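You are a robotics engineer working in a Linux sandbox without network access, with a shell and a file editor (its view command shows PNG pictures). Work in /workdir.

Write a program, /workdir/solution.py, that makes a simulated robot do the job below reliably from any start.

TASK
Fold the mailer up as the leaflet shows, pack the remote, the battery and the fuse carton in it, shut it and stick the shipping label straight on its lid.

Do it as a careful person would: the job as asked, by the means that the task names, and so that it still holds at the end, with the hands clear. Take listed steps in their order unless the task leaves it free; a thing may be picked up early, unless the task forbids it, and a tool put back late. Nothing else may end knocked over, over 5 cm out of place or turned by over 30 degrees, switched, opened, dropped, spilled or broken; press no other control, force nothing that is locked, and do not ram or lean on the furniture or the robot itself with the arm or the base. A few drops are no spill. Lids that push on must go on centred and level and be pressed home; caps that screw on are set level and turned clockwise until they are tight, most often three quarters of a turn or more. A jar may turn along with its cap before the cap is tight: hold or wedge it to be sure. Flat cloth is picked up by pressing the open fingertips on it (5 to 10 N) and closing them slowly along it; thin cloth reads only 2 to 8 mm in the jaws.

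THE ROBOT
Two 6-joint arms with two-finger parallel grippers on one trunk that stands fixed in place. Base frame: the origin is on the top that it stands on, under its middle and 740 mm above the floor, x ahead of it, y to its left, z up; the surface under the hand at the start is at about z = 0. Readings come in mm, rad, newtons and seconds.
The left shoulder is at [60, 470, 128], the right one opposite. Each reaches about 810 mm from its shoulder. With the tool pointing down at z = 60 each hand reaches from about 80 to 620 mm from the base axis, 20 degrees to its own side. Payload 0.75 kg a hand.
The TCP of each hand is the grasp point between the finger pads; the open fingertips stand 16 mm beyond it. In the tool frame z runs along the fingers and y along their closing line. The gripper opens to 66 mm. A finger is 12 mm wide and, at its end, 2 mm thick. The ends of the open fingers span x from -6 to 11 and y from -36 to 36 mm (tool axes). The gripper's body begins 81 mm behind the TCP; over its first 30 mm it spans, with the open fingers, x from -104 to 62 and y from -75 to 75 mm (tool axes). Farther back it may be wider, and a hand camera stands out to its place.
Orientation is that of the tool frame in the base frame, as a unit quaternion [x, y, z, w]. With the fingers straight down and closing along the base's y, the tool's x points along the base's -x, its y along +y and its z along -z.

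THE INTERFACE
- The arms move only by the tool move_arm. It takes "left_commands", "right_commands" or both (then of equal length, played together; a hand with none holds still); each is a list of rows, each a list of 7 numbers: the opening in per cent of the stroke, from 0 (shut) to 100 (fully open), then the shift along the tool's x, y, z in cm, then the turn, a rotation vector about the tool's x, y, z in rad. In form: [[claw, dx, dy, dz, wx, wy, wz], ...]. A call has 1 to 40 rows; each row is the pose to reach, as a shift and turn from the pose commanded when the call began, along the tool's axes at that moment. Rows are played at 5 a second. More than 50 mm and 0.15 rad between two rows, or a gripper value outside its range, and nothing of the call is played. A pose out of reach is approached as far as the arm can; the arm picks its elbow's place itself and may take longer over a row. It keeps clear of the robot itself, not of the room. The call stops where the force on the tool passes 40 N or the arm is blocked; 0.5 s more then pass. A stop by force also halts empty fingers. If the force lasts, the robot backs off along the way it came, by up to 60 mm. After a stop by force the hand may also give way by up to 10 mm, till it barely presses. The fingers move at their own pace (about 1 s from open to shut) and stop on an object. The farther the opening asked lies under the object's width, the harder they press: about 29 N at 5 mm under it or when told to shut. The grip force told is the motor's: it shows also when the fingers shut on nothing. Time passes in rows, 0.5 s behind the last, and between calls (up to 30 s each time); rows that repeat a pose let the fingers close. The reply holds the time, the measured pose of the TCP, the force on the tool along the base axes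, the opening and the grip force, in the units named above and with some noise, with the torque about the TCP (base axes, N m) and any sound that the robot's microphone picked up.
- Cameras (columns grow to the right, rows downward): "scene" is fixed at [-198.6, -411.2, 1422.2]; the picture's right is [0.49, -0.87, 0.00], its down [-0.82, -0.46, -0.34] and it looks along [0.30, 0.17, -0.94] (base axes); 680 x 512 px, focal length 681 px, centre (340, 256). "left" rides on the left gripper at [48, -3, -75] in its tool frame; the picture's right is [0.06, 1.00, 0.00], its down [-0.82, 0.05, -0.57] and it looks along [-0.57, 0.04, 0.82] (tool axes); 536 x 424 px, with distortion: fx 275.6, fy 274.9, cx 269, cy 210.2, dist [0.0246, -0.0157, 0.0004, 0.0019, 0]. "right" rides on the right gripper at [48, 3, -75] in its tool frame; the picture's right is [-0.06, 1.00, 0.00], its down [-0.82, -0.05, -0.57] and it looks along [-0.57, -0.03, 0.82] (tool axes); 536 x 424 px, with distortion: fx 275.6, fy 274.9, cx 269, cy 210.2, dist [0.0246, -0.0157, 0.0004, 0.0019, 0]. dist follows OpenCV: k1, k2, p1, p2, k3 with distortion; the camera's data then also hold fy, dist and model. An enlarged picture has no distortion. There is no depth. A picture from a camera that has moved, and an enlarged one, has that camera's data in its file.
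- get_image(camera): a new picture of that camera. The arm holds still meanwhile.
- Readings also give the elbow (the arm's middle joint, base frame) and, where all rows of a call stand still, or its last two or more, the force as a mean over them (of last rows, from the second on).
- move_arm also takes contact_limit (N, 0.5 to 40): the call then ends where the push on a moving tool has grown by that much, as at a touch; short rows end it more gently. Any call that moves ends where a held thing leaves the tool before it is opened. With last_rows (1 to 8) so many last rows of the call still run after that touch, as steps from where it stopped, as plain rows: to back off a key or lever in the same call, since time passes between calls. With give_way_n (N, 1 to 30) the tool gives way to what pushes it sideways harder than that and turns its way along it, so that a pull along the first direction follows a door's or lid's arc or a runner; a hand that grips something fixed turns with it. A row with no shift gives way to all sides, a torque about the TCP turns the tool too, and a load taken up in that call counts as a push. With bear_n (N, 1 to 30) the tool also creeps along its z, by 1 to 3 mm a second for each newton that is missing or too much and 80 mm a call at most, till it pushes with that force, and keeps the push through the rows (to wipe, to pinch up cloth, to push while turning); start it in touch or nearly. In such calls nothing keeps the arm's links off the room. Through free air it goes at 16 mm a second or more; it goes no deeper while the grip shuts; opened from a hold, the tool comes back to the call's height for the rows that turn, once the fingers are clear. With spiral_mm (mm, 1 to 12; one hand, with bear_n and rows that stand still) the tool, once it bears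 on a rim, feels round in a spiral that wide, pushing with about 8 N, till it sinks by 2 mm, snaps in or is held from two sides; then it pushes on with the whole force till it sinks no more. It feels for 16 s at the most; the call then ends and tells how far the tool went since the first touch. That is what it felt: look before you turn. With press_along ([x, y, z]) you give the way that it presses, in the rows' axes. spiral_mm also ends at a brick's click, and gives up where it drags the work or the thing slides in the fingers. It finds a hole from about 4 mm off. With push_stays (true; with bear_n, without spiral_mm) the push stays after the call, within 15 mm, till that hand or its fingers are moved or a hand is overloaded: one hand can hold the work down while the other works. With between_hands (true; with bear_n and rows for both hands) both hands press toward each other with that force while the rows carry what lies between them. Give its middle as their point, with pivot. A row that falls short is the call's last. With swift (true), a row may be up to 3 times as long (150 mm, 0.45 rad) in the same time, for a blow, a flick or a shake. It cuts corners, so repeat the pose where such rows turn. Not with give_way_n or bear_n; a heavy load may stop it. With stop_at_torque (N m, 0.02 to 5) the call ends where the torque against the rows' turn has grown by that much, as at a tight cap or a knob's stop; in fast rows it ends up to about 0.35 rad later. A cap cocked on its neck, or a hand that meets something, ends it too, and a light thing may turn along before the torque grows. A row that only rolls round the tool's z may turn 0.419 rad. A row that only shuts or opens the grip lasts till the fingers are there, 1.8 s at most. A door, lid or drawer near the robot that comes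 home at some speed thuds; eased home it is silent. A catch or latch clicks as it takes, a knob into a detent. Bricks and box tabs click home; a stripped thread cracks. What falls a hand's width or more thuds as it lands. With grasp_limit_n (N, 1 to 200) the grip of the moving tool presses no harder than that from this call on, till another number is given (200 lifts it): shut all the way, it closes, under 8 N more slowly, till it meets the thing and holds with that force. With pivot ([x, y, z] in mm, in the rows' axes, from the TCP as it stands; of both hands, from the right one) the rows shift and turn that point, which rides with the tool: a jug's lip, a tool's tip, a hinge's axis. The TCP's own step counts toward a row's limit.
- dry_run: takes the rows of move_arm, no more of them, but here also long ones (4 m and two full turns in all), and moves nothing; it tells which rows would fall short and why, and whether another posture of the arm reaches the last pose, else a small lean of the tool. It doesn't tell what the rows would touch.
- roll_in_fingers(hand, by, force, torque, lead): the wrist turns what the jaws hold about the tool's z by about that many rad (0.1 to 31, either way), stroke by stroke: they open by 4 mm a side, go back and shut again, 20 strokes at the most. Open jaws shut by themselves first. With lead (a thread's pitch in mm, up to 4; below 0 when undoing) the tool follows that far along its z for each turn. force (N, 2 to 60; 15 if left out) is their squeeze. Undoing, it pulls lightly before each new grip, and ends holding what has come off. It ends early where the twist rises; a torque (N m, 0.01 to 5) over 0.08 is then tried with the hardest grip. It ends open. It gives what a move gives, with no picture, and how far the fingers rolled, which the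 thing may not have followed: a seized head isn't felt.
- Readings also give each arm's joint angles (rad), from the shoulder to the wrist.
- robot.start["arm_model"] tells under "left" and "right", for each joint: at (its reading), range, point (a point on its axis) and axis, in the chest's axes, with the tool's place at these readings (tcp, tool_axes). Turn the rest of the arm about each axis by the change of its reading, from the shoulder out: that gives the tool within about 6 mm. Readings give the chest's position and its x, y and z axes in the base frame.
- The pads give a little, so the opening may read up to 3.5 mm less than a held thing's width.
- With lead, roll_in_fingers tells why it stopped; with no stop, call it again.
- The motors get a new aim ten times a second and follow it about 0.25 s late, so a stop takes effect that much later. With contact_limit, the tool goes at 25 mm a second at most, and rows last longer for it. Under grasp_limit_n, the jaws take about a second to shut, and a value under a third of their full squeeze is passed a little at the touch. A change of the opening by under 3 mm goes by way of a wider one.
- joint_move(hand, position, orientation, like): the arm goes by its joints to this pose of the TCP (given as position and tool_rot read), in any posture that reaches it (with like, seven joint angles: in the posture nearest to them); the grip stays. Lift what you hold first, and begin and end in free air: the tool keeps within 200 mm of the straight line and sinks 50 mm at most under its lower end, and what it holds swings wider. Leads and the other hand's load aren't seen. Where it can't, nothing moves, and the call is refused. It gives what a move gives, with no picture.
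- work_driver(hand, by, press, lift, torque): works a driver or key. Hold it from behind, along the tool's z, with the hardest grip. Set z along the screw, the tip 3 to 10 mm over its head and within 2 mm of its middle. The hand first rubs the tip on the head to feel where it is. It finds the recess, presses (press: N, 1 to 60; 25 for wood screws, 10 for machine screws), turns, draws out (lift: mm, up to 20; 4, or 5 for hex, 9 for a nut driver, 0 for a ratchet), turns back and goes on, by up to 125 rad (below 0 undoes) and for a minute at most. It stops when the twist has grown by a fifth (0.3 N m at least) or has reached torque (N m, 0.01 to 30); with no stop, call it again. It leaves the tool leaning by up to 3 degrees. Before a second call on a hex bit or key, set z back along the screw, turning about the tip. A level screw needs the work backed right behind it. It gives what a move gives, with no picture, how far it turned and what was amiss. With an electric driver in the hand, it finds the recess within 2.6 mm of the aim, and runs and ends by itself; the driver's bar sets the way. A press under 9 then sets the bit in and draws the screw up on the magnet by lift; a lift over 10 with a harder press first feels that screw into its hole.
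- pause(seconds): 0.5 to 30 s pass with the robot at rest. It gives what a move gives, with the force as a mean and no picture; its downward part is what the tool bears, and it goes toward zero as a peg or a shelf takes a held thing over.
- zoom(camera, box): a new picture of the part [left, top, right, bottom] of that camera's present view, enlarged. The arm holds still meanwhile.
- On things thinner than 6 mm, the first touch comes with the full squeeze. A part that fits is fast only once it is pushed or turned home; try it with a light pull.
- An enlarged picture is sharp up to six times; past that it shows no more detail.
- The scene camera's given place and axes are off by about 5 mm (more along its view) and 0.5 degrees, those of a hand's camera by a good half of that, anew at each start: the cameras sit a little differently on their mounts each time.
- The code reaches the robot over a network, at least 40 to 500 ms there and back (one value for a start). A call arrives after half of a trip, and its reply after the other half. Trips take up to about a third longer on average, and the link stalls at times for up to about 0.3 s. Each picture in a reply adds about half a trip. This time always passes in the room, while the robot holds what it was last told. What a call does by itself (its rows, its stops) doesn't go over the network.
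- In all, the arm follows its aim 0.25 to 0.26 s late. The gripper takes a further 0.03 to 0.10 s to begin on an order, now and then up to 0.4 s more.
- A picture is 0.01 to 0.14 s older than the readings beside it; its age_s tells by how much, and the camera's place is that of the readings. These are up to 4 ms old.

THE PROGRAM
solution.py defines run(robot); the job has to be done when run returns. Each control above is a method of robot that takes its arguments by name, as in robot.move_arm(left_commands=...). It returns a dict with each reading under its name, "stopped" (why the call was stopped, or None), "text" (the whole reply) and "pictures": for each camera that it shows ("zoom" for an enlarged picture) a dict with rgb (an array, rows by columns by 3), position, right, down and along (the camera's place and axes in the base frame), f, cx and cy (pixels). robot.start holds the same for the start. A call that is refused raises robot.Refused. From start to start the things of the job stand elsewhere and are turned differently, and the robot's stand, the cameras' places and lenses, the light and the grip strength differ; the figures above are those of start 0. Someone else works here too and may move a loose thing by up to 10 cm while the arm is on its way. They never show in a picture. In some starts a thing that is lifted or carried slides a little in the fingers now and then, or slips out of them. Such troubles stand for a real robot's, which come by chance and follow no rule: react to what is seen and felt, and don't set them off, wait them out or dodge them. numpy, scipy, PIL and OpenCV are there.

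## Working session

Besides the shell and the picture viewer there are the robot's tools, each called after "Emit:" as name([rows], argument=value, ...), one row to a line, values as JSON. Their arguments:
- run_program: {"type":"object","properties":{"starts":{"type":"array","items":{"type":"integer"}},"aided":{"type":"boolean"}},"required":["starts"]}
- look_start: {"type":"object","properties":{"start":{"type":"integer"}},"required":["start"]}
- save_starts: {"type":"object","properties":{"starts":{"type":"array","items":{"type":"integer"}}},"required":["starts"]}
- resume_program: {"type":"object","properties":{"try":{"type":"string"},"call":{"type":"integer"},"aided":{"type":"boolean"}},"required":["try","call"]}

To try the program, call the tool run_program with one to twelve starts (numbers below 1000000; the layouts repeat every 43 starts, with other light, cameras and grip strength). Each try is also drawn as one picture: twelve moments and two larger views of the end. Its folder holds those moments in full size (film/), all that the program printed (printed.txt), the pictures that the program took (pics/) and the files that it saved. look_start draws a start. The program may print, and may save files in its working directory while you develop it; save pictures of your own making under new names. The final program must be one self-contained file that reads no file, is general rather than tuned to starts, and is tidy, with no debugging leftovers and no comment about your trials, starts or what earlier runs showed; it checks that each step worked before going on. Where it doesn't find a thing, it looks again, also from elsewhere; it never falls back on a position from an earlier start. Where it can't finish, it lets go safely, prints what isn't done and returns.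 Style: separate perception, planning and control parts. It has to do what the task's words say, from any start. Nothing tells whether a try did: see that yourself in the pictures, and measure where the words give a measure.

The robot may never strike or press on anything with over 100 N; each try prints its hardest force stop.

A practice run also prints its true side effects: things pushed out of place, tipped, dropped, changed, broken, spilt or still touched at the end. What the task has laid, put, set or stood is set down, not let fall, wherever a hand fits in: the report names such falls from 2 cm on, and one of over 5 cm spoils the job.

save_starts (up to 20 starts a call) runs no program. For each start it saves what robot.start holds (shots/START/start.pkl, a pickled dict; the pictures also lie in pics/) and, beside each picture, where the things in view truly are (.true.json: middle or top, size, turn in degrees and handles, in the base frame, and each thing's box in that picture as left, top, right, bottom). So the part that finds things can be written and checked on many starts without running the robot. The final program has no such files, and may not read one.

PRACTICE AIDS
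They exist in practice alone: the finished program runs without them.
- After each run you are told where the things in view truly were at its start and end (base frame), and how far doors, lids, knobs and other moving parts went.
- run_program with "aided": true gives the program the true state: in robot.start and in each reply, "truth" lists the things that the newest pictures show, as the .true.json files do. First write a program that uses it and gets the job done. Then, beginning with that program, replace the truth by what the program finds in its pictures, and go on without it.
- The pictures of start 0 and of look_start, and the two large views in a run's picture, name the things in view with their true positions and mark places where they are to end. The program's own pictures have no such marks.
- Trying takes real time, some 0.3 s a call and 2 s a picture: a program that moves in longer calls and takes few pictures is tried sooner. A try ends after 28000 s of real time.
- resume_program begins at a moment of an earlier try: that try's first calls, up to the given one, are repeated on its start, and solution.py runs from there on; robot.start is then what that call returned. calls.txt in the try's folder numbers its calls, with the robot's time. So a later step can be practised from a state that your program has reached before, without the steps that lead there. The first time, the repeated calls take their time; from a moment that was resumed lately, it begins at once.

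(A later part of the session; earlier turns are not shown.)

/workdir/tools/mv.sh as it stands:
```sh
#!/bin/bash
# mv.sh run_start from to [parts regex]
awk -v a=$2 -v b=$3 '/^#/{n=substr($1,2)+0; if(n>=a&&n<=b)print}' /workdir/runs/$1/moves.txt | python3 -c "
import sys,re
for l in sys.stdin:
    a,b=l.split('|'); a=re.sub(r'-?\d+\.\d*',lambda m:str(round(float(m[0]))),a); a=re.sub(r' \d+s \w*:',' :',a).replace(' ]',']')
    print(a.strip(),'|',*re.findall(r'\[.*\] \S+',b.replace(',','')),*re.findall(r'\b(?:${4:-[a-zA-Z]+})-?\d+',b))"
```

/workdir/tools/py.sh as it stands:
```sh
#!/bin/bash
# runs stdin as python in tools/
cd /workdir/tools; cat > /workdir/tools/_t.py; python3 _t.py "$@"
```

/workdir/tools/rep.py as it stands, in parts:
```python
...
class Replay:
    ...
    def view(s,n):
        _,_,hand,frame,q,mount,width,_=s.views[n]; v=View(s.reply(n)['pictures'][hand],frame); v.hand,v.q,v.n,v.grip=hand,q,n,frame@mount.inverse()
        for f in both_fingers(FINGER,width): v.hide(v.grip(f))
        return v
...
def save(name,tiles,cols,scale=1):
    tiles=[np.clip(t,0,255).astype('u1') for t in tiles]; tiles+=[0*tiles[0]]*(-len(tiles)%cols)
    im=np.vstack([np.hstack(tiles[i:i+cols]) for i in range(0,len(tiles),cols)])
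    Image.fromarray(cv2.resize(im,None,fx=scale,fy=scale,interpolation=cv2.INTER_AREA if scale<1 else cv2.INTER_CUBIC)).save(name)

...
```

Emit:
run_program(starts=[53,90,55,82,57,60], aided=true)

```text
start 53: the program ran to its end; ended at 109 s after 67 calls; force stops 0; side effects: none; picture: runs/038_start53/film.png
truly, at the start (base frame, mm): mailer middle [189.0, -12.0, 2.0], turned -105.0 degrees; remote middle [514.0, 148.0, 8.0], turned -38.0 degrees; mailer inside top [193.0, -13.0, 3.0], turned -105.0 degrees; battery middle [254.0, 270.0, 8.0], turned 107.0 degrees; fuse carton middle [312.0, 410.0, 8.0], turned 85.0 degrees; shipping label middle [354.0, -391.0, 75.0], turned -70.0 degrees; mailer lid middle [370.0, -59.0, 2.0], turned to -0.0 degrees (shut 90.0, open 0.0); mailer back wall middle [280.0, -36.0, 2.0], turned to -0.0 degrees (shut 90.0, open 0.0); mailer right lid wing middle [342.0, -169.0, 2.0], turned to 0.0 degrees (shut 90.0, open 0.0); mailer tuck flap middle [457.0, -81.0, 2.0], turned to -0.0 degrees (shut 90.0, open 0.0); mailer right back ear middle [248.0, -153.0, 2.0], turned to 0.0 degrees (shut 90.0, open 0.0); mailer left lid wing middle [399.0, 51.0, 2.0], turned to 0.0 degrees (shut 90.0, open 0.0); mailer left inner wall middle [242.0, 192.0, 2.0], turned to 0.0 degrees (shut 90.0, open 0.0); mailer left back ear middle [309.0, 82.0, 2.0], turned to 0.0 degrees (shut 90.0, open 0.0); mailer left wall top middle [232.0, 155.0, 2.0], turned to 0.0 degrees (shut 90.0, open 0.0); mailer left outer wall middle [222.0, 118.0, 2.0], turned to -0.0 degrees (shut 90.0, open 0.0)
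truly, at the end (base frame, mm): mailer middle [189.0, -12.0, 2.0], turned -105.0 degrees; remote middle [594.0, 310.0, 8.0], turned -68.0 degrees; mailer inside top [193.0, -13.0, 3.0], turned -105.0 degrees; battery middle [254.0, 270.0, 8.0], turned 107.0 degrees; fuse carton middle [312.0, 410.0, 8.0], turned 85.0 degrees; shipping label middle [354.0, -391.0, 75.0], turned -70.0 degrees; mailer left inner wall middle [242.0, 192.0, 2.0], turned to 0.0 degrees (shut 90.0, open 0.0); mailer left wall top middle [232.0, 155.0, 2.0], turned to 0.0 degrees (shut 90.0, open 0.0); mailer right inner wall middle [136.0, -216.0, 2.0], turned to 0.0 degrees (shut 90.0, open 0.0); mailer right wall top middle [145.0, -179.0, 2.0], turned to 0.0 degrees (shut 90.0, open 0.0); mailer left outer wall middle [222.0, 118.0, 2.0], turned to -0.0 degrees (shut 90.0, open 0.0); mailer right outer wall middle [155.0, -142.0, 2.0], turned to -0.0 degrees (shut 90.0, open 0.0); mailer left back ear middle [309.0, 82.0, 2.0], turned to 0.0 degrees (shut 90.0, open 0.0); mailer right back ear middle [248.0, -153.0, 2.0], turned to 0.0 degrees (shut 90.0, open 0.0); mailer left front ear middle [129.0, 129.0, 2.0], turned to -0.0 degrees (shut 90.0, open 0.0); mailer right front ear middle [68.0, -106.0, 2.0], turned to -0.0 degrees (shut 90.0, open 0.0)
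truly, parts that move: mailer lid turns from 90 (shut) to 0 (open) degrees: -0 at the start, -0 to -0 on the way, -0 at the end; mailer back wall turns from 90 (shut) to 0 (open) degrees: -0 at the start, -0 to -0 on the way, -0 at the end; mailer right lid wing turns from 90 (shut) to 0 (open) degrees: 0 at the start, 0 to 0 on the way, 0 at the end; mailer tuck flap turns from 90 (shut) to 0 (open) degrees: -0 at the start, -0 to -0 on the way, -0 at the end; mailer right back ear turns from 90 (shut) to 0 (open) degrees: 0 at the start, 0 to 0 on the way, 0 at the end; mailer left lid wing turns from 90 (shut) to 0 (open) degrees: 0 at the start, 0 to 0 on the way, 0 at the end; mailer left inner wall turns from 90 (shut) to 0 (open) degrees: 0 at the start, 0 to 0 on the way, 0 at the end; mailer left back ear turns from 90 (shut) to 0 (open) degrees: 0 at the start, 0 to 0 on the way, 0 at the end
Stopped: this kept failing: look at the battery. Not done: placing the mailer, folding the mailer, packing the items, shutting the lid, sticking the label on.

start 90: the program ran to its end; ended at 170 s after 98 calls; force stops 0; side effects: none; picture: runs/038_start90/film.png
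truly, at the start (base frame, mm): mailer middle [183.0, 84.0, 2.0], turned -116.0 degrees; remote middle [455.0, 262.0, 8.0], turned -47.0 degrees; mailer inside top [187.0, 82.0, 3.0], turned -116.0 degrees; battery middle [329.0, 361.0, 8.0], turned -73.0 degrees; fuse carton middle [160.0, 328.0, 8.0], turned 164.0 degrees; shipping label middle [290.0, -330.0, 75.0], turned -82.0 degrees; mailer back wall middle [268.0, 43.0, 2.0], turned to -0.0 degrees (shut 90.0, open 0.0); mailer lid middle [352.0, 2.0, 2.0], turned to -0.0 degrees (shut 90.0, open 0.0); mailer right lid wing middle [302.0, -100.0, 2.0], turned to 0.0 degrees (shut 90.0, open 0.0); mailer right back ear middle [214.0, -66.0, 2.0], turned to 0.0 degrees (shut 90.0, open 0.0); mailer tuck flap middle [432.0, -37.0, 2.0], turned to -0.0 degrees (shut 90.0, open 0.0); mailer left lid wing middle [401.0, 104.0, 2.0], turned to 0.0 degrees (shut 90.0, open 0.0); mailer left back ear middle [320.0, 152.0, 2.0], turned to 0.0 degrees (shut 90.0, open 0.0); mailer right outer wall middle [124.0, -37.0, 2.0], turned to -0.0 degrees (shut 90.0, open 0.0); mailer right wall top middle [107.0, -71.0, 2.0], turned to 0.0 degrees (shut 90.0, open 0.0); mailer left outer wall middle [242.0, 205.0, 2.0], turned to -0.0 degrees (shut 90.0, open 0.0)
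truly, at the end (base frame, mm): mailer middle [183.0, 84.0, 2.0], turned -116.0 degrees; remote middle [475.0, 341.0, 8.0], turned -47.0 degrees; mailer inside top [187.0, 82.0, 3.0], turned -116.0 degrees; battery middle [329.0, 361.0, 8.0], turned -73.0 degrees; fuse carton middle [160.0, 328.0, 8.0], turned 164.0 degrees; shipping label middle [290.0, -330.0, 75.0], turned -82.0 degrees; mailer right inner wall middle [91.0, -106.0, 2.0], turned to 0.0 degrees (shut 90.0, open 0.0); mailer left inner wall middle [275.0, 274.0, 2.0], turned to 0.0 degrees (shut 90.0, open 0.0); mailer right wall top middle [107.0, -71.0, 2.0], turned to 0.0 degrees (shut 90.0, open 0.0); mailer left wall top middle [259.0, 240.0, 2.0], turned to 0.0 degrees (shut 90.0, open 0.0); mailer right outer wall middle [124.0, -37.0, 2.0], turned to -0.0 degrees (shut 90.0, open 0.0); mailer left outer wall middle [242.0, 205.0, 2.0], turned to -0.0 degrees (shut 90.0, open 0.0); mailer right back ear middle [214.0, -66.0, 2.0], turned to 0.0 degrees (shut 90.0, open 0.0); mailer left back ear middle [320.0, 152.0, 2.0], turned to 0.0 degrees (shut 90.0, open 0.0); mailer right front ear middle [46.0, 16.0, 2.0], turned to -0.0 degrees (shut 90.0, open 0.0); mailer left front ear middle [152.0, 234.0, 2.0], turned to -0.0 degrees (shut 90.0, open 0.0)
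truly, parts that move: mailer back wall turns from 90 (shut) to 0 (open) degrees: -0 at the start, -0 to -0 on the way, -0 at the end; mailer lid turns from 90 (shut) to 0 (open) degrees: -0 at the start, -0 to -0 on the way, -0 at the end; mailer right lid wing turns from 90 (shut) to 0 (open) degrees: 0 at the start, 0 to 0 on the way, 0 at the end; mailer right back ear turns from 90 (shut) to 0 (open) degrees: 0 at the start, 0 to 0 on the way, 0 at the end; mailer tuck flap turns from 90 (shut) to 0 (open) degrees: -0 at the start, -0 to -0 on the way, -0 at the end; mailer left lid wing turns from 90 (shut) to 0 (open) degrees: 0 at the start, 0 to 0 on the way, 0 at the end; mailer left back ear turns from 90 (shut) to 0 (open) degrees: 0 at the start, 0 to 0 on the way, 0 at the end; mailer right outer wall turns from 90 (shut) to 0 (open) degrees: -0 at the start, -0 to -0 on the way, -0 at the end
Stopped: this kept failing: look at the battery. Not done: placing the mailer, folding the mailer, packing the items, shutting the lid, sticking the label on.

start 55: the program ran to its end; ended at 883 s after 386 calls; force stops 1, the hardest at 42 N; side effects: none; picture: runs/038_start55/film.png
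truly, at the start (base frame, mm): mailer middle [225.0, 36.0, 2.0], turned -54.0 degrees; remote middle [504.0, 255.0, 8.0], turned -145.0 degrees; mailer inside top [228.0, 38.0, 3.0], turned -54.0 degrees; battery middle [186.0, 347.0, 8.0], turned 151.0 degrees; fuse carton middle [335.0, 422.0, 8.0], turned 38.0 degrees; shipping label middle [183.0, -327.0, 75.0], turned -88.0 degrees; mailer right outer wall middle [304.0, -72.0, 2.0], turned to -0.0 degrees (shut 90.0, open 0.0); mailer right back ear middle [372.0, -7.0, 2.0], turned to 0.0 degrees (shut 90.0, open 0.0); mailer back wall middle [301.0, 92.0, 2.0], turned to -0.0 degrees (shut 90.0, open 0.0); mailer right wall top middle [327.0, -104.0, 2.0], turned to 0.0 degrees (shut 90.0, open 0.0); mailer right front ear middle [221.0, -117.0, 2.0], turned to -0.0 degrees (shut 90.0, open 0.0); mailer front wall middle [149.0, -20.0, 2.0], turned to 0.0 degrees (shut 90.0, open 0.0); mailer right inner wall middle [350.0, -134.0, 2.0], turned to 0.0 degrees (shut 90.0, open 0.0); mailer right lid wing middle [443.0, 55.0, 2.0], turned to 0.0 degrees (shut 90.0, open 0.0); mailer lid middle [376.0, 147.0, 2.0], turned to -0.0 degrees (shut 90.0, open 0.0); mailer left back ear middle [228.0, 189.0, 2.0], turned to 0.0 degrees (shut 90.0, open 0.0)
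truly, at the end (base frame, mm): mailer middle [366.0, 92.0, 2.0], turned -50.0 degrees; remote middle [357.0, 91.0, 11.0], turned -50.0 degrees; mailer inside top [369.0, 94.0, 3.0], turned -50.0 degrees; battery middle [310.0, 121.0, 11.0], turned 130.0 degrees; fuse carton middle [382.0, 30.0, 11.0], turned -50.0 degrees; shipping label middle [183.0, -327.0, 75.0], turned -88.0 degrees; mailer tuck flap middle [322.0, 56.0, 137.0], turned to 49.1 degrees (shut 90.0, open 0.0); mailer left lid wing middle [314.0, 160.0, 87.0], turned to 93.6 degrees (shut 90.0, open 0.0); mailer right lid wing middle [424.0, 26.0, 87.0], turned to 88.3 degrees (shut 90.0, open 0.0); mailer right wall top middle [426.0, 18.0, 72.0], turned to 94.8 degrees (shut 90.0, open 0.0); mailer left wall top middle [305.0, 165.0, 73.0], turned to 82.5 degrees (shut 90.0, open 0.0); mailer lid middle [381.0, 104.0, 108.0], turned to 56.4 degrees (shut 90.0, open 0.0); mailer left back ear middle [333.0, 188.0, 38.0], turned to 89.5 degrees (shut 90.0, open 0.0); mailer right outer wall middle [428.0, 16.0, 37.0], turned to 89.6 degrees (shut 90.0, open 0.0); mailer left outer wall middle [303.0, 168.0, 37.0], turned to 89.7 degrees (shut 90.0, open 0.0); mailer right inner wall middle [424.0, 21.0, 37.0], turned to 85.2 degrees (shut 90.0, open 0.0)
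truly, parts that move: mailer right outer wall turns from 90 (shut) to 0 (open) degrees: -0 at the start, -0.3 to 90.4 on the way, 89.6 at the end; mailer right back ear turns from 90 (shut) to 0 (open) degrees: 0 at the start, -10.2 to 135.9 on the way, 89.5 at the end; mailer back wall turns from 90 (shut) to 0 (open) degrees: -0 at the start, -0 to 91.1 on the way, 85.2 at the end; mailer right wall top turns from 90 (shut) to 0 (open) degrees: 0 at the start, -0.3 to 96.1 on the way, 94.8 at the end; mailer right front ear turns from 90 (shut) to 0 (open) degrees: -0 at the start, -19.5 to 145.9 on the way, 89.5 at the end; mailer front wall turns from 90 (shut) to 0 (open) degrees: 0 at the start, 0 to 143.6 on the way, 91 at the end; mailer right inner wall turns from 90 (shut) to 0 (open) degrees: 0 at the start, 0 to 100.2 on the way, 85.2 at the end; mailer right lid wing turns from 90 (shut) to 0 (open) degrees: 0 at the start, 0 to 160.3 on the way, 88.3 at the end
Stopped: this kept failing: tuck in left. Not done: shutting the lid, sticking the label on.

start 82: the program ran to its end; ended at 190 s after 86 calls; force stops 0; side effects: none; picture: runs/038_start82/film.png
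truly, at the start (base frame, mm): mailer middle [392.0, 59.0, 2.0], turned 98.0 degrees; remote middle [113.0, 279.0, 8.0], turned 117.0 degrees; mailer inside top [388.0, 58.0, 3.0], turned 98.0 degrees; battery middle [229.0, 303.0, 8.0], turned 84.0 degrees; fuse carton middle [230.0, 546.0, 8.0], turned 87.0 degrees; shipping label middle [122.0, -225.0, 75.0], turned -78.0 degrees; leaflet middle [539.0, -398.0, 133.0], turned -75.0 degrees; mailer right inner wall middle [362.0, 268.0, 2.0], turned to 0.0 degrees (shut 90.0, open 0.0); mailer right wall top middle [367.0, 230.0, 2.0], turned to 0.0 degrees (shut 90.0, open 0.0); mailer right outer wall middle [373.0, 191.0, 2.0], turned to -0.0 degrees (shut 90.0, open 0.0); mailer right back ear middle [282.0, 166.0, 2.0], turned to 0.0 degrees (shut 90.0, open 0.0); mailer right front ear middle [467.0, 192.0, 2.0], turned to -0.0 degrees (shut 90.0, open 0.0); mailer right lid wing middle [190.0, 144.0, 2.0], turned to 0.0 degrees (shut 90.0, open 0.0); mailer left inner wall middle [422.0, -150.0, 2.0], turned to 0.0 degrees (shut 90.0, open 0.0); label feeder middle [165.0, -216.0, 38.0], turned -78.0 degrees; mailer left wall top middle [416.0, -112.0, 2.0], turned to 0.0 degrees (shut 90.0, open 0.0)
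truly, at the end (base frame, mm): mailer middle [392.0, 59.0, 2.0], turned 98.0 degrees; remote middle [87.0, 338.0, 8.0], turned 117.0 degrees; mailer inside top [388.0, 58.0, 3.0], turned 98.0 degrees; battery middle [229.0, 303.0, 8.0], turned 84.0 degrees; fuse carton middle [230.0, 546.0, 8.0], turned 87.0 degrees; shipping label middle [122.0, -225.0, 75.0], turned -78.0 degrees; label feeder middle [165.0, -216.0, 38.0], turned -78.0 degrees; mailer right lid wing middle [190.0, 144.0, 2.0], turned to 0.0 degrees (shut 90.0, open 0.0); mailer left back ear middle [317.0, -75.0, 2.0], turned to 0.0 degrees (shut 90.0, open 0.0); mailer left inner wall middle [422.0, -150.0, 2.0], turned to 0.0 degrees (shut 90.0, open 0.0); mailer left wall top middle [416.0, -112.0, 2.0], turned to 0.0 degrees (shut 90.0, open 0.0); mailer left lid wing middle [222.0, -80.0, 2.0], turned to 0.0 degrees (shut 90.0, open 0.0); mailer left outer wall middle [411.0, -74.0, 2.0], turned to -0.0 degrees (shut 90.0, open 0.0); mailer right back ear middle [282.0, 166.0, 2.0], turned to 0.0 degrees (shut 90.0, open 0.0); mailer tuck flap middle [118.0, 19.0, 2.0], turned to -0.0 degrees (shut 90.0, open 0.0); mailer back wall middle [298.0, 45.0, 2.0], turned to -0.0 degrees (shut 90.0, open 0.0)
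truly, parts that move: mailer right inner wall turns from 90 (shut) to 0 (open) degrees: 0 at the start, 0 to 0 on the way, 0 at the end; mailer right wall top turns from 90 (shut) to 0 (open) degrees: 0 at the start, 0 to 0 on the way, 0 at the end; mailer right outer wall turns from 90 (shut) to 0 (open) degrees: -0 at the start, -0 to -0 on the way, -0 at the end; mailer right back ear turns from 90 (shut) to 0 (open) degrees: 0 at the start, 0 to 0 on the way, 0 at the end; mailer right front ear turns from 90 (shut) to 0 (open) degrees: -0 at the start, -0 to -0 on the way, -0 at the end; mailer right lid wing turns from 90 (shut) to 0 (open) degrees: 0 at the start, 0 to 0 on the way, 0 at the end; mailer left inner wall turns from 90 (shut) to 0 (open) degrees: 0 at the start, 0 to 0 on the way, 0 at the end; mailer left wall top turns from 90 (shut) to 0 (open) degrees: 0 at the start, 0 to 0 on the way, 0 at the end
Stopped: this kept failing: look at the remote. Not done: placing the mailer, folding the mailer, packing the items, shutting the lid, sticking the label on.

start 57: the program ran to its end; ended at 931 s after 397 calls; force stops 0; side effects: none; picture: runs/038_start57/film.png
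truly, at the start (base frame, mm): mailer middle [166.0, -133.0, 2.0], turned -69.0 degrees; remote middle [423.0, 135.0, 8.0], turned -94.0 degrees; mailer inside top [170.0, -132.0, 3.0], turned -69.0 degrees; battery middle [184.0, 300.0, 8.0], turned 76.0 degrees; fuse carton middle [334.0, 220.0, 8.0], turned 168.0 degrees; shipping label middle [355.0, -377.0, 75.0], turned -89.0 degrees; mailer left lid wing middle [300.0, 40.0, 2.0], turned to 0.0 degrees (shut 90.0, open 0.0); mailer tuck flap middle [424.0, -33.0, 2.0], turned to -0.0 degrees (shut 90.0, open 0.0); mailer lid middle [341.0, -65.0, 2.0], turned to -0.0 degrees (shut 90.0, open 0.0); mailer right back ear middle [297.0, -213.0, 2.0], turned to 0.0 degrees (shut 90.0, open 0.0); mailer left back ear middle [209.0, 14.0, 2.0], turned to 0.0 degrees (shut 90.0, open 0.0); mailer right lid wing middle [382.0, -171.0, 2.0], turned to 0.0 degrees (shut 90.0, open 0.0); mailer back wall middle [255.0, -99.0, 2.0], turned to -0.0 degrees (shut 90.0, open 0.0); mailer right outer wall middle [215.0, -258.0, 2.0], turned to -0.0 degrees (shut 90.0, open 0.0); mailer right wall top middle [229.0, -294.0, 2.0], turned to 0.0 degrees (shut 90.0, open 0.0); mailer right inner wall middle [242.0, -330.0, 2.0], turned to 0.0 degrees (shut 90.0, open 0.0)
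truly, at the end (base frame, mm): mailer middle [306.0, -1.0, 2.0], turned -89.0 degrees; remote middle [300.0, 32.0, 11.0], turned 91.0 degrees; mailer inside top [310.0, -1.0, 3.0], turned -89.0 degrees; battery middle [289.0, 44.0, 28.0], turned -81.0 degrees; fuse carton middle [292.0, -54.0, 11.0], turned 82.0 degrees; shipping label middle [355.0, -377.0, 75.0], turned -89.0 degrees; mailer left wall top middle [304.0, 94.0, 73.0], turned to 86.1 degrees (shut 90.0, open 0.0); mailer right wall top middle [309.0, -96.0, 73.0], turned to 82.8 degrees (shut 90.0, open 0.0); mailer left lid wing middle [311.0, 87.0, 52.0], turned to 89.2 degrees (shut 90.0, open 0.0); mailer right lid wing middle [315.0, -88.0, 52.0], turned to 89.5 degrees (shut 90.0, open 0.0); mailer left outer wall middle [304.0, 98.0, 37.0], turned to 89.6 degrees (shut 90.0, open 0.0); mailer left back ear middle [341.0, 95.0, 38.0], turned to 89.6 degrees (shut 90.0, open 0.0); mailer left inner wall middle [304.0, 90.0, 38.0], turned to 93.3 degrees (shut 90.0, open 0.0); mailer right outer wall middle [309.0, -99.0, 37.0], turned to 89.6 degrees (shut 90.0, open 0.0); mailer right back ear middle [345.0, -95.0, 38.0], turned to 89.5 degrees (shut 90.0, open 0.0); mailer right inner wall middle [308.0, -92.0, 38.0], turned to 96.6 degrees (shut 90.0, open 0.0)
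truly, parts that move: mailer left lid wing turns from 90 (shut) to 0 (open) degrees: 0 at the start, 0 to 170.4 on the way, 89.2 at the end; mailer tuck flap turns from 90 (shut) to 0 (open) degrees: -0 at the start, -0.4 to 107 on the way, 87.7 at the end; mailer lid turns from 90 (shut) to 0 (open) degrees: -0 at the start, -0.1 to 90.5 on the way, 90.5 at the end; mailer right back ear turns from 90 (shut) to 0 (open) degrees: 0 at the start, -6.7 to 138.2 on the way, 89.5 at the end; mailer left back ear turns from 90 (shut) to 0 (open) degrees: 0 at the start, -0.9 to 138.6 on the way, 89.6 at the end; mailer right lid wing turns from 90 (shut) to 0 (open) degrees: 0 at the start, 0 to 163.1 on the way, 89.5 at the end; mailer back wall turns from 90 (shut) to 0 (open) degrees: -0 at the start, -0.1 to 91.1 on the way, 83.8 at the end; mailer right outer wall turns from 90 (shut) to 0 (open) degrees: -0 at the start, -2.6 to 90.4 on the way, 89.6 at the end
Stopped: this kept failing: tuck in right. Not done: shutting the lid, sticking the label on.

start 60: the program ran to its end; ended at 691 s after 291 calls; force stops 0; side effects: none; picture: runs/038_start60/film.png
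truly, at the start (base frame, mm): mailer middle [300.0, -77.0, 2.0], turned -91.0 degrees; remote middle [434.0, 131.0, 8.0], turned 85.0 degrees; mailer inside top [304.0, -77.0, 3.0], turned -91.0 degrees; battery middle [112.0, 278.0, 8.0], turned 72.0 degrees; fuse carton middle [391.0, 284.0, 8.0], turned 74.0 degrees; shipping label middle [246.0, -478.0, 75.0], turned -67.0 degrees; mailer left inner wall middle [303.0, 134.0, 2.0], turned to 0.0 degrees (shut 90.0, open 0.0); mailer left wall top middle [302.0, 96.0, 2.0], turned to 0.0 degrees (shut 90.0, open 0.0); mailer back wall middle [394.0, -79.0, 2.0], turned to -0.0 degrees (shut 90.0, open 0.0); mailer left outer wall middle [302.0, 57.0, 2.0], turned to -0.0 degrees (shut 90.0, open 0.0); mailer right back ear middle [391.0, -200.0, 2.0], turned to 0.0 degrees (shut 90.0, open 0.0); mailer left back ear middle [395.0, 43.0, 2.0], turned to 0.0 degrees (shut 90.0, open 0.0); mailer right outer wall middle [297.0, -211.0, 2.0], turned to -0.0 degrees (shut 90.0, open 0.0); mailer front wall middle [205.0, -75.0, 2.0], turned to 0.0 degrees (shut 90.0, open 0.0); mailer right wall top middle [297.0, -250.0, 2.0], turned to 0.0 degrees (shut 90.0, open 0.0); mailer left front ear middle [208.0, 46.0, 2.0], turned to -0.0 degrees (shut 90.0, open 0.0)
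truly, at the end (base frame, mm): mailer middle [303.0, 2.0, 2.0], turned -89.0 degrees; remote middle [306.0, 5.0, 11.0], turned 91.0 degrees; mailer inside top [307.0, 3.0, 3.0], turned -89.0 degrees; battery middle [112.0, 278.0, 8.0], turned 72.0 degrees; fuse carton middle [392.0, 383.0, 8.0], turned 74.0 degrees; shipping label middle [246.0, -478.0, 75.0], turned -67.0 degrees; mailer right lid wing middle [335.0, -84.0, 130.0], turned to 90.1 degrees (shut 90.0, open 0.0); mailer right wall top middle [304.0, -93.0, 73.0], turned to 84.0 degrees (shut 90.0, open 0.0); mailer tuck flap middle [359.0, 3.0, 219.0], turned to 0.8 degrees (shut 90.0, open 0.0); mailer right outer wall middle [304.0, -96.0, 37.0], turned to 89.6 degrees (shut 90.0, open 0.0); mailer right inner wall middle [304.0, -89.0, 38.0], turned to 95.4 degrees (shut 90.0, open 0.0); mailer right back ear middle [336.0, -92.0, 35.0], turned to 89.5 degrees (shut 90.0, open 0.0); mailer lid middle [360.0, 3.0, 130.0], turned to -0.5 degrees (shut 90.0, open 0.0); mailer right front ear middle [270.0, -93.0, 37.0], turned to 89.5 degrees (shut 90.0, open 0.0); mailer left front ear middle [268.0, 97.0, 37.0], turned to 89.5 degrees (shut 90.0, open 0.0); mailer left wall top middle [302.0, 98.0, 73.0], turned to 81.4 degrees (shut 90.0, open 0.0)
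truly, parts that move: mailer left inner wall turns from 90 (shut) to 0 (open) degrees: 0 at the start, 0 to 103.4 on the way, 97.9 at the end; mailer left wall top turns from 90 (shut) to 0 (open) degrees: 0 at the start, 0 to 90 on the way, 81.4 at the end; mailer back wall turns from 90 (shut) to 0 (open) degrees: -0 at the start, -0 to 91.1 on the way, 91 at the end; mailer left outer wall turns from 90 (shut) to 0 (open) degrees: -0 at the start, -0 to 90.4 on the way, 89.7 at the end; mailer right back ear turns from 90 (shut) to 0 (open) degrees: 0 at the start, -7.7 to 138 on the way, 89.5 at the end; mailer left back ear turns from 90 (shut) to 0 (open) degrees: 0 at the start, -1.1 to 139.3 on the way, 89.5 at the end; mailer right outer wall turns from 90 (shut) to 0 (open) degrees: -0 at the start, -0.2 to 90.4 on the way, 89.6 at the end; mailer front wall turns from 90 (shut) to 0 (open) degrees: 0 at the start, 0 to 142.6 on the way, 87.9 at the end
Stopped: this kept failing: look at the battery. Not done: packing the items, shutting the lid, sticking the label on.
```

```bash
cd /workdir; for s in 53 90 82; do echo == $s; cut -c1-110 runs/038_start$s/out.txt | tr '\n' ';' | sed 's/  */ /g'; echo; done; echo; sed -n '/ pack/,$p' runs/038_start60/out.txt | cut -c1-110 | tr '\n' ';'| sed 's/  */ /g'; tools/py.sh <<'E'
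from rep import *
tiles=[]
for s in(53,90,82,60):
    R=Replay(f'038_start{s}'); ns=[n for n,e in R.views.items() if 'look_closely' in e[-1]][-2:]
    for n in ns: tiles.append(R.view(n).rgb*1.3)
save('/tmp/a.png',tiles,4,.7)
E
```

```text
== 53
calib 9 / 10 (189,-10,-104.2) gauge (-2,-0,0.3);survey rem err(-4,-3,2.7) bat err(-4,2,-2.3) fus err(-1,2,-5.3) lab err(-0,-0,-0.3);@17 set_up; slide to [300. 75. -83.]; #21 saw remote err(-0,-1,0.3); #23 saw remote err(0,1,-0.4); park remote (594,313,-68.1); #34 saw battery err(1,-1,0.7); #36 saw battery NONE; #38 saw battery err(0,-2,1.1); #40 saw battery NONE; #42 saw battery err(0,-1,1.0); #44 saw battery NONE; #46 saw battery NONE; #52 saw battery err(0,-2,0.4); #54 saw battery NONE; #56 saw battery NONE; #62 saw battery NONE;END 109s real 190s ;
== 90
calib 10 / 10 (186,88,-116.0) gauge (-5,1,-0.1);survey rem err(-0,-3,2.1) bat err(1,-1,-1.9) fus err(-1,0,1.1) lab err(-2,0,-2.9);@17 set_up; slide to [300. 75. -83.]; #20 saw remote err(2,-4,0.0); #22 saw remote err(2,-5,-0.1); park remote (476,341,132.8); #33 saw battery NONE; #39 saw battery NONE; #45 saw battery NONE; #51 saw battery NONE; #57 saw battery NONE; #63 saw battery NONE; #69 saw battery NONE; #75 saw battery NONE; #81 saw battery NONE; #87 saw battery NONE; #93 saw battery NONE;END 170s real 284s ;
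== 82
calib 10 / 10 (390,60,98.4) gauge (2,2,0.2);survey rem err(-0,-2,2.8) bat err(0,-2,0.8) fus err(-7,2,-7.2) lab err(0,3,-7.2);@17 set_up; slide to [285. 75. -83.]; #21 saw remote err(-0,-1,0.2); #23 saw remote err(-1,-3,-0.1); #29 saw remote err(0,-2,-0.4); #31 saw remote err(1,-2,0.4); >> 34 ["left hand out of reach, approached as far as the arm can: row 24 (row 24: the arm would meet the ro; >> 36 ["left hand out of reach, approached as far as the arm can: row 1 (row 1: the arm would meet the robo; >> 37 ["left hand out of reach, approached as far as the arm can: row 1 (row 1: the arm would meet the robo; #43 saw remote err(1,-0,0.1); #45 saw remote err(1,-2,0.4); >> 48 ["left hand out of reach, approached as far as the arm can: row 24 (row 24: the arm would meet the ro; >> 50 ["left hand out of reach, approached as far as the arm can: row 1 (row 1: the arm would meet the robo; >> 51 ["left hand out of reach, approached as far as the arm can: row 1 (row 1: the arm would meet the robo; #57 saw remote err(1,-0,0.3); #59 saw remote err(1,-3,0.4); >> 62 ["left hand out of reach, approached as far as the arm can: row 24 (row 24: the arm would meet the ro; >> 63 ["left hand out of reach, approached as far as the arm can: row 2 (row 2: the arm would meet the robo; >> 64 ["left hand out of reach, approached as far as the arm can: row 1 (row 1: the arm would meet the robo; >> 65 ["left hand out of reach, approached as far as the arm can: row 1 (row 1: the arm would meet the robo; #71 saw remote err(1,-0,0.2); #73 saw remote err(1,-3,0.3); >> 76 ["left hand out of reach, approached as far as the arm can: row 24 (row 24: the arm would meet the ro; >> 78 ["left hand out of reach, approached as far as the arm can: row 1 (row 1: the arm would meet the robo; >> 79 ["left hand out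 of reach, approached as far as the arm can: row 1 (row 1: the arm would meet the robo; #85 saw remote err(1,-1,0.1);END 190s real 302s ;

@228 pack; label (1, ('right', (45, 45, 180), 0)); slide to [300. 0. -90.]; #237 591s (299,-1,-89.8) d(1,-1,0.2) ; #240 saw remote err(0,1,-0.2); #242 saw remote err(-0,1,-0.1); #248 saw remote err(0,1,0.4); #250 saw remote err(0,-2,0.1); #267 651s (299,-0,-89.8) d(-0,0,-0.0) ; #270 saw battery err(-1,2,0.7); #272 saw battery NONE; #274 saw battery err(-1,1,-0.0); #276 saw battery NONE; #278 saw battery err(-1,1,-0.1); #280 saw battery NONE; #282 saw battery err(-1,2,0.3); #284 saw battery NONE; #286 saw battery err(-1,2,-0.3); #288 saw battery NONE; #290 saw battery err(-1,1,0.4);END 691s real 1491s F88 B91 oR90 rR84 iR95 beR90 feR90 wR90 oL90 rL81 iL98 beL90 feL90 wL95;
```

View /tmp/a.png

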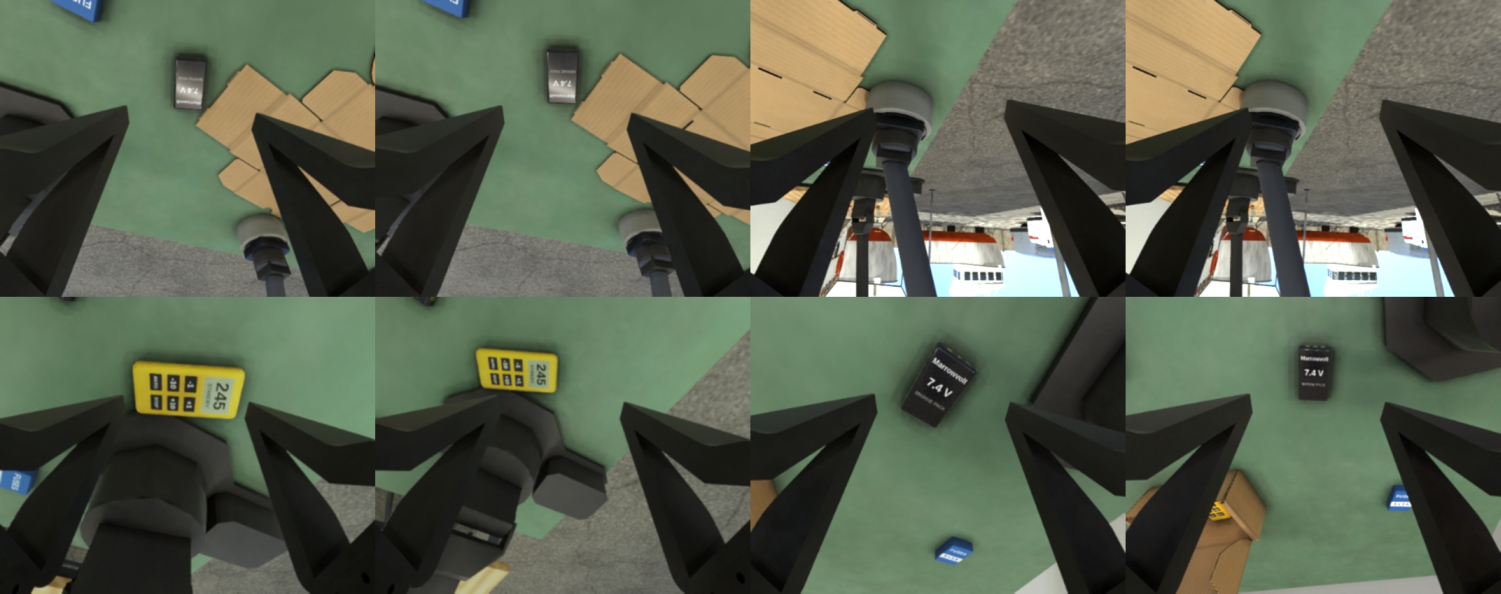

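```bash
cd /workdir; grep -m1 ">> 34" runs/038_start82/out.txt | cut -c1-220; tools/mv.sh 038_start82 30 38 F | cut -c1-100; for s in 55 57; do echo == $s; sed -n '/fold_ears/,$p' runs/038_start$s/out.txt | cut -c1-150 | sed 's/  */ /g; s/ [0-9]*s (/ (/' | tr '\n' ';' ; echo; done; sed -n '/roll_side/,/ pack/p' runs/038_start60/out.txt | grep -E "heard|ERR|>>" | cut -c1-120
```

```text
   >> 34 ["left hand out of reach, approached as far as the arm can: row 24 (row 24: the arm would meet the robot's body; short by 15.0 mm and 0.0 rad)"]
#30 :1877 l[302 255 91] e[1 1 1] F[-5 -2 2] w66 | [392 59 2] 98
#32 :1882 l[185 244 221] e[1 0 1] F[5 0 -3] w66 | [392 59 2] 98
#33 :1796 l[211 -70 253] e[0 1 3] F[4 7 -6] w66 r[-214 103 248] e[0 0 -2] F[2 -1 1] w66 | [392 59 2]
#35 :1936 l[340 200 50] e[-2 -1 0] F[-3 -2 1] w0 | [392 59 2] 98
#37 67s slide l[340 200 50] e[0 0 0] F[-4 -1 1] w0 | [392 59 2] 98
#38 :1750 l[340 201 171] e[0 0 1] F[0 1 -4] w12 r[-214 103 248] e[0 0 0] F[1 -3 3] w66 | [392 59 2] 
== 55
@101 fold_ears; by left slack 28; #115 (315,58,-85.1) d(1,-2,-0.1) F73 B65 L-1 T2 beL77 feL83;@115 fold_ears; by right slack 26; #129 (314,58,-85.0) d(-0,-1,0.1) F74 beR76 feR83;@129 break_side; by left slack 5; #141 (314,55,-85.5) d(3,-0,-0.4) F86 oL25 iL3;@141 roll_side; by left slack 3; >> 164 ['heard: click, click']; #173 (315,56,-87.7) d(-1,1,-2.2) B87 T-1 oL90 rL87 iL93 beL90 feL90;@173 break_side; slide to [255. 90. -83.]; #182 (260,87,-84.0) d(3,5,-1.0) ; by right slack 12; #194 (259,87,-83.8) d(0,-2,0.2) F89 oR24;@194 roll_side; by right slack 12; >> 206 ['heard: click, click']; #215 (261,84,-86.1) d(3,2,-2.3) F89 oR90 rR87 iR93 beR90 feR90;@215 fold_wing; by left slack 11; #226 (261,83,-86.1) d(1,-0,0.0) B90 wL93;@226 fold_wing; by right slack 21; #237 (261,84,-86.0) d(-1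,0,0.1) wR86;@237 pack; label (6, ('right', (45, -45, 180), 1)); slide to [300. 0. -90.]; #246 (298,-2,-90.0) d(2,-2,0.0) ; #250 saw remote err(-0,-1,-0.5); #252 saw remote err(0,-1,-0.0); #270 (298,-2,-89.9) d(-0,0,0.1) ; #272 saw battery NONE; #278 saw battery err(-1,-1,-0.0); #280 saw battery err(-1,-1,0.0); #297 (299,-2,-89.9) d(0,0,-0.0) ; #300 saw fuse carton err(-1,0,-0.2); #302 saw fuse carton err(-1,1,-0.4); #319 (307,-3,-85.6) d(1,8,4.4) wR79; rem[-3 4 11] -2 t0 bat[-57 -0 11] -180 t0 fus[ 57 -12 11] -6 t0 shi[ 315 -150 75] -3 t0;@319 fold_wing; by right slack 38; >> 322 ['stopped in row 4 (left hand): the force on the tool passed its limit at 42 N (the readings are from after the stop) (hand on the other arm; #326 (306,23,-82.4) d(-25,1,3.2) wR86;@326 crease_lid; by left slack 34; #340 (353,87,-44.2) d(-57,55,38.2) L55 T-0 wR91; #343 (353,87,-43.9) d(-0,0,0.3) L56 T-1 wR92 wL98;@343 crease_lid; by left slack -110; #358 (354,88,-44.3) d(0,2,-0.3) F91 B84 L43 T54 wL93;@358 tuck_in; by left slack -110; #367 (355,88,-44.7) d(0,0,-0.4) L56 T50 wR89;@367 tuck_in; by left slack -109; #376 (365,91,-50.3) d(5,9,-5.6) L56 T49 wR84 wL93;@376 tuck_in; by left slack -94; #385 (365,91,-50.3) d(0,0,-0.0) L57 T49 wR88;@385 tuck_in; by left slack -94;END 883s real 1959s F91 B85 L56 T49 oR90 rR95 iR85 beR90 feR90 wR88 oL90 rL82 iL97 beL90 feL90 wL94;
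== 57
@114 fold_ears; by left slack 25; #128 (298,62,-80.1) d(1,0,-0.8) F72 B64 beL78 feL85;@128 fold_ears; by right slack 33; #142 (297,62,-79.9) d(-0,-1,0.2) F75 beR78 feR83;@142 break_side; by left slack 36; #154 (297,60,-80.4) d(2,0,-0.5) F86 oL25 iL1;@154 roll_side; by left slack 34; >> 177 ['heard: click, click']; #186 (298,61,-81.1) d(-0,1,-0.6) B90 oL90 rL87 iL93 beL90 feL90;@186 break_side; by right slack 10; #198 (298,64,-80.7) d(-3,-0,0.4) F90 B87 oR25;@198 roll_side; by right slack 8; >> 210 ['heard: click, click']; #219 (300,63,-82.4) d(2,2,-1.8) F90 oR90 rR87 iR93 beR90 feR90;@219 fold_wing; by left slack 21; #230 (300,62,-82.5) d(0,-0,-0.0) B90 wL94;@230 fold_wing; by right slack 22; #241 (300,63,-82.5) d(-1,-0,-0.0) wR91;@241 pack; label (8, ('right', (60, 0, 0), 0)); slide to [315. 0. -90.]; #250 (313,0,-89.9) d(-0,-2,0.1) ; #252 saw remote err(1,1,-0.5); #254 saw remote err(1,1,-0.7); #271 (331,-35,-95.2) d(35,18,-5.3) F84; #274 (331,-34,-95.2) d(-1,-0,-0.0) F85; #277 saw battery err(1,1,-0.0); #279 saw battery err(-1,1,2.7); #296 (350,-34,-103.1) d(-2,19,-7.8) wL90; #299 (350,-35,-103.2) d(1,0,-0.1) wL90; #302 saw fuse carton err(-1,-0,-0.3); #304 saw fuse carton err(-1,-1,-0.3); #321 (363,-39,-96.4) d(1,13,6.8) wR80; rem[-34 -6 11] 179 t0 bat[-46 -17 28] 8 t0 fus[ 51 -14 11] 171 t0 shi[339 30 75] 7 t0;@321 fold_wing; by right slack 16; #332 (372,-21,-90.9) d(-19,8,5.5) wR90;@332 crease_lid; slide to [300. 0. -90.]; #341 (304,-4,-91.0) d(4,4,-1.0) F88; by left slack 33; #355 (304,-5,-91.2) d(1,0,-0.3) F91 B84 L44 T59;@355 tuck_in; by right slack 39; #363 (305,-5,-91.1) d(-0,0,0.2) L51 T59;@363 tuck_in; by right slack 39; #371 (307,-4,-89.7) d(-1,2,1.4) L51 T60;@371 tuck_in; by left slack 40; #379 (307,-4,-89.7) d(0,0,-0.0) L81 T83 wR86;@379 tuck_in; by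 right slack 24; #387 (308,-5,-88.9) d(0,1,0.8) F90 L90 T92 wR83 wL81 ERR(0,-0,-0.1) wR-6 wL-8;@387 press_lid; by right slack 86; #396 (309,-4,-88.9) d(-1,1,-0.0) F97 L90 T83 wL120 ERR(0,-0,-0.3) wR-6 wL31;@396 tuck_in; by right slack 13;END 931s real 2018s F89 B84 L90 T88 oR90 rR83 iR97 beR90 feR90 wR90 oL90 rL86 iL93 beL90 feL90 wL89;
   >> 164 ['heard: click, click']
   >> 197 ['heard: click, click']
```

```bash
cd /workdir; tools/mv.sh 038_start57 255 270 'B|L|w[LR]' | cut -c1-140; tools/mv.sh 038_start57 286 294 'B|L|w[LR]' | cut -c1-140; tools/mv.sh 038_start57 311 319 'B|L|w[LR]' | cut -c1-140;  tools/mv.sh 038_start55 309 317 'B|L|w[LR]' | cut -c1-140; tools/py.sh <<'E'
from rep import *
tiles=[]
R=Replay(f'038_start57'); ns=[n for n,e in R.views.items() if 'note' in e[-1]]+[320,321]; print(ns)
for n in ns: tiles.append(R.view(n).rgb*1.3)
save('/tmp/a.png',tiles,4,.7)
E
```

```text
#255 :1941 l[-309 174 40] e[2 1 -1] F[-2 -8 -1] w66 | [311 3 2] -90 B91 L4 wR90
#256 595s slide l[-310 173 5] e[0 0 -1] F[0 2 2] w66 | [311 3 2] -90 B91 L4 wR90
#257 596s slide l[-310 172 4] e[0 -1 -2] F[-1 -5 3] w48 | [311 3 2] -90 B91 L4 wR90
#258 598s slide l[-310 172 33] e[0 -2 -5] F[-1 -1 -5] w48 | [311 3 2] -90 B91 L4 wR90
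#259 :1974 l[-355 57 108] e[0 0 -2] F[2 6 -1] w48 | [311 3 2] -90 B91 L4 wR90 wL95
#260 :1975 l[-202 -60 125] e[-2 0 0] F[4 3 0] w48 | [311 3 2] -90 B91 L4 wR90 wL95
#261 :1977 l[-1 0 103] e[-2 0 0] F[-9 -5 -3] w48 | [326 -33 2] -93 B91 L5 wL95
#263 :1979 l[0 6 33] e[0 2 1] F[2 0 1] w48 | [330 -32 2] -95 B91 L5 wL94
#264 :1980 l[3 9 25] e[3 5 16] F[4 1 16] w48 | [329 -32 2] -95 B91 L5 wL94
#265 :1983 l[0 6 10] e[0 2 1] F[2 1 2] w54 | [329 -32 2] -95 B91 L5 wL94
#266 :1984 l[0 -1 101] e[0 -1 -3] F[-2 0 -3] w54 | [329 -32 2] -95 B91 L4 wL94
#268 :1986 l[-200 -61 126] e[0 -1 1] F[6 3 1] w54 | [329 -32 2] -95 B91 L4 wR89 wL94
#269 :1796 l[-231 15 250] e[-1 0 0] F[-3 -4 -4] w66 r[229 14 251] e[-1 -1 1] F[-3 4 2] w66 | [329 -32 2] -95 B91 L4 wR89 wL94
#286 :1977 l[-32 -1 103] e[0 -1 -1] F[-12 -7 -4] w39 | [329 -32 2] -95 B91 L4 wL94
#288 :1979 l[-51 1 40] e[2 -3 3] F[11 4 5] w39 | [339 -30 2] -99 B91 L15 wL91
#289 :1980 l[-50 4 29] e[2 0 15] F[5 0 20] w39 | [347 -31 2] -102 B91 L18 wL90
#290 :1983 l[-50 5 26] e[3 1 11] F[3 0 13] w46 | [349 -32 2] -103 B91 L4 wL89
#291 :1984 l[-31 1 106] e[1 1 2] F[-11 -6 -3] w46 | [349 -32 2] -103 L4 B91 wR89 wL89
#293 :1986 l[-197 -58 127] e[3 2 2] F[5 4 2] w46 | [349 -32 2] -103 B91 L4 wR89 wL89
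#294 :1796 l[-232 16 250] e[-2 1 0] F[-3 -7 -6] w66 r[230 13 251] e[0 -2 1] F[0 -1 0] w66 | [349 -32 2] -103 wR89 wL89
#311 :1977 l[33 1 106] e[0 1 2] F[-8 -9 -4] w41 | [349 -32 2] -103 B91 L4 wR89
#313 :1979 l[55 6 44] e[2 2 6] F[-7 -7 2] w41 | [355 -35 2] -100 B91 L12 wR81
#314 :1980 l[53 4 14] e[0 0 -1] F[3 2 2] w41 | [361 -37 2] -96 B91 L5 wR79
#315 :1983 l[53 3 13] e[0 -1 -2] F[-2 -2 1] w48 | [361 -37 2] -96 B91 L5 wR79
#316 :1984 l[32 0 98] e[-1 0 -6] F[0 0 -4] w48 | [361 -37 2] -96 B91 L5 wR79 wL89
#318 :1986 l[-201 -60 123] e[-1 0 -2] F[4 5 1] w48 | [361 -37 2] -96 B91 L5 wR79 wL89
#319 :1796 l[-232 15 249] e[-2 0 -1] F[-3 -9 -5] w66 r[230 14 251] e[0 -1 1] F[-4 2 1] w66 | [361 -37 2] -96 B91 L5 wR79 wL89
#309 :1977 l[33 0 105] e[0 0 1] F[-6 -4 -1] w41 | [299 -1 2] -90 B91 wR86 wL94
#311 :1979 l[56 2 44] e[2 -2 6] F[-7 -4 4] w41 | [304 -2 2] -87 B91 L8 wR79
#312 :1980 l[54 2 20] e[0 -2 5] F[3 0 9] w41 | [308 -1 2] -85 B91 wR78
#313 :1983 l[55 3 21] e[2 -1 6] F[2 0 12] w47 | [308 -1 2] -85 B91 wR78
#314 :1984 l[31 0 98] e[-2 0 -6] F[2 0 -3] w48 | [308 -1 2] -85 B91 wR78 wL94
#316 :1986 l[-202 -62 122] e[-2 -2 -3] F[5 3 0] w48 | [308 -1 2] -85 B91 wR78 wL94
#317 :1796 l[-228 15 250] e[2 0 0] F[-3 -4 -4] w66 r[232 16 250] e[2 1 0] F[-1 1 1] w66 | [308 -1 2] -85 B91 wR78 wL94
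[262, 267, 287, 292, 312, 317, 320, 321]
```

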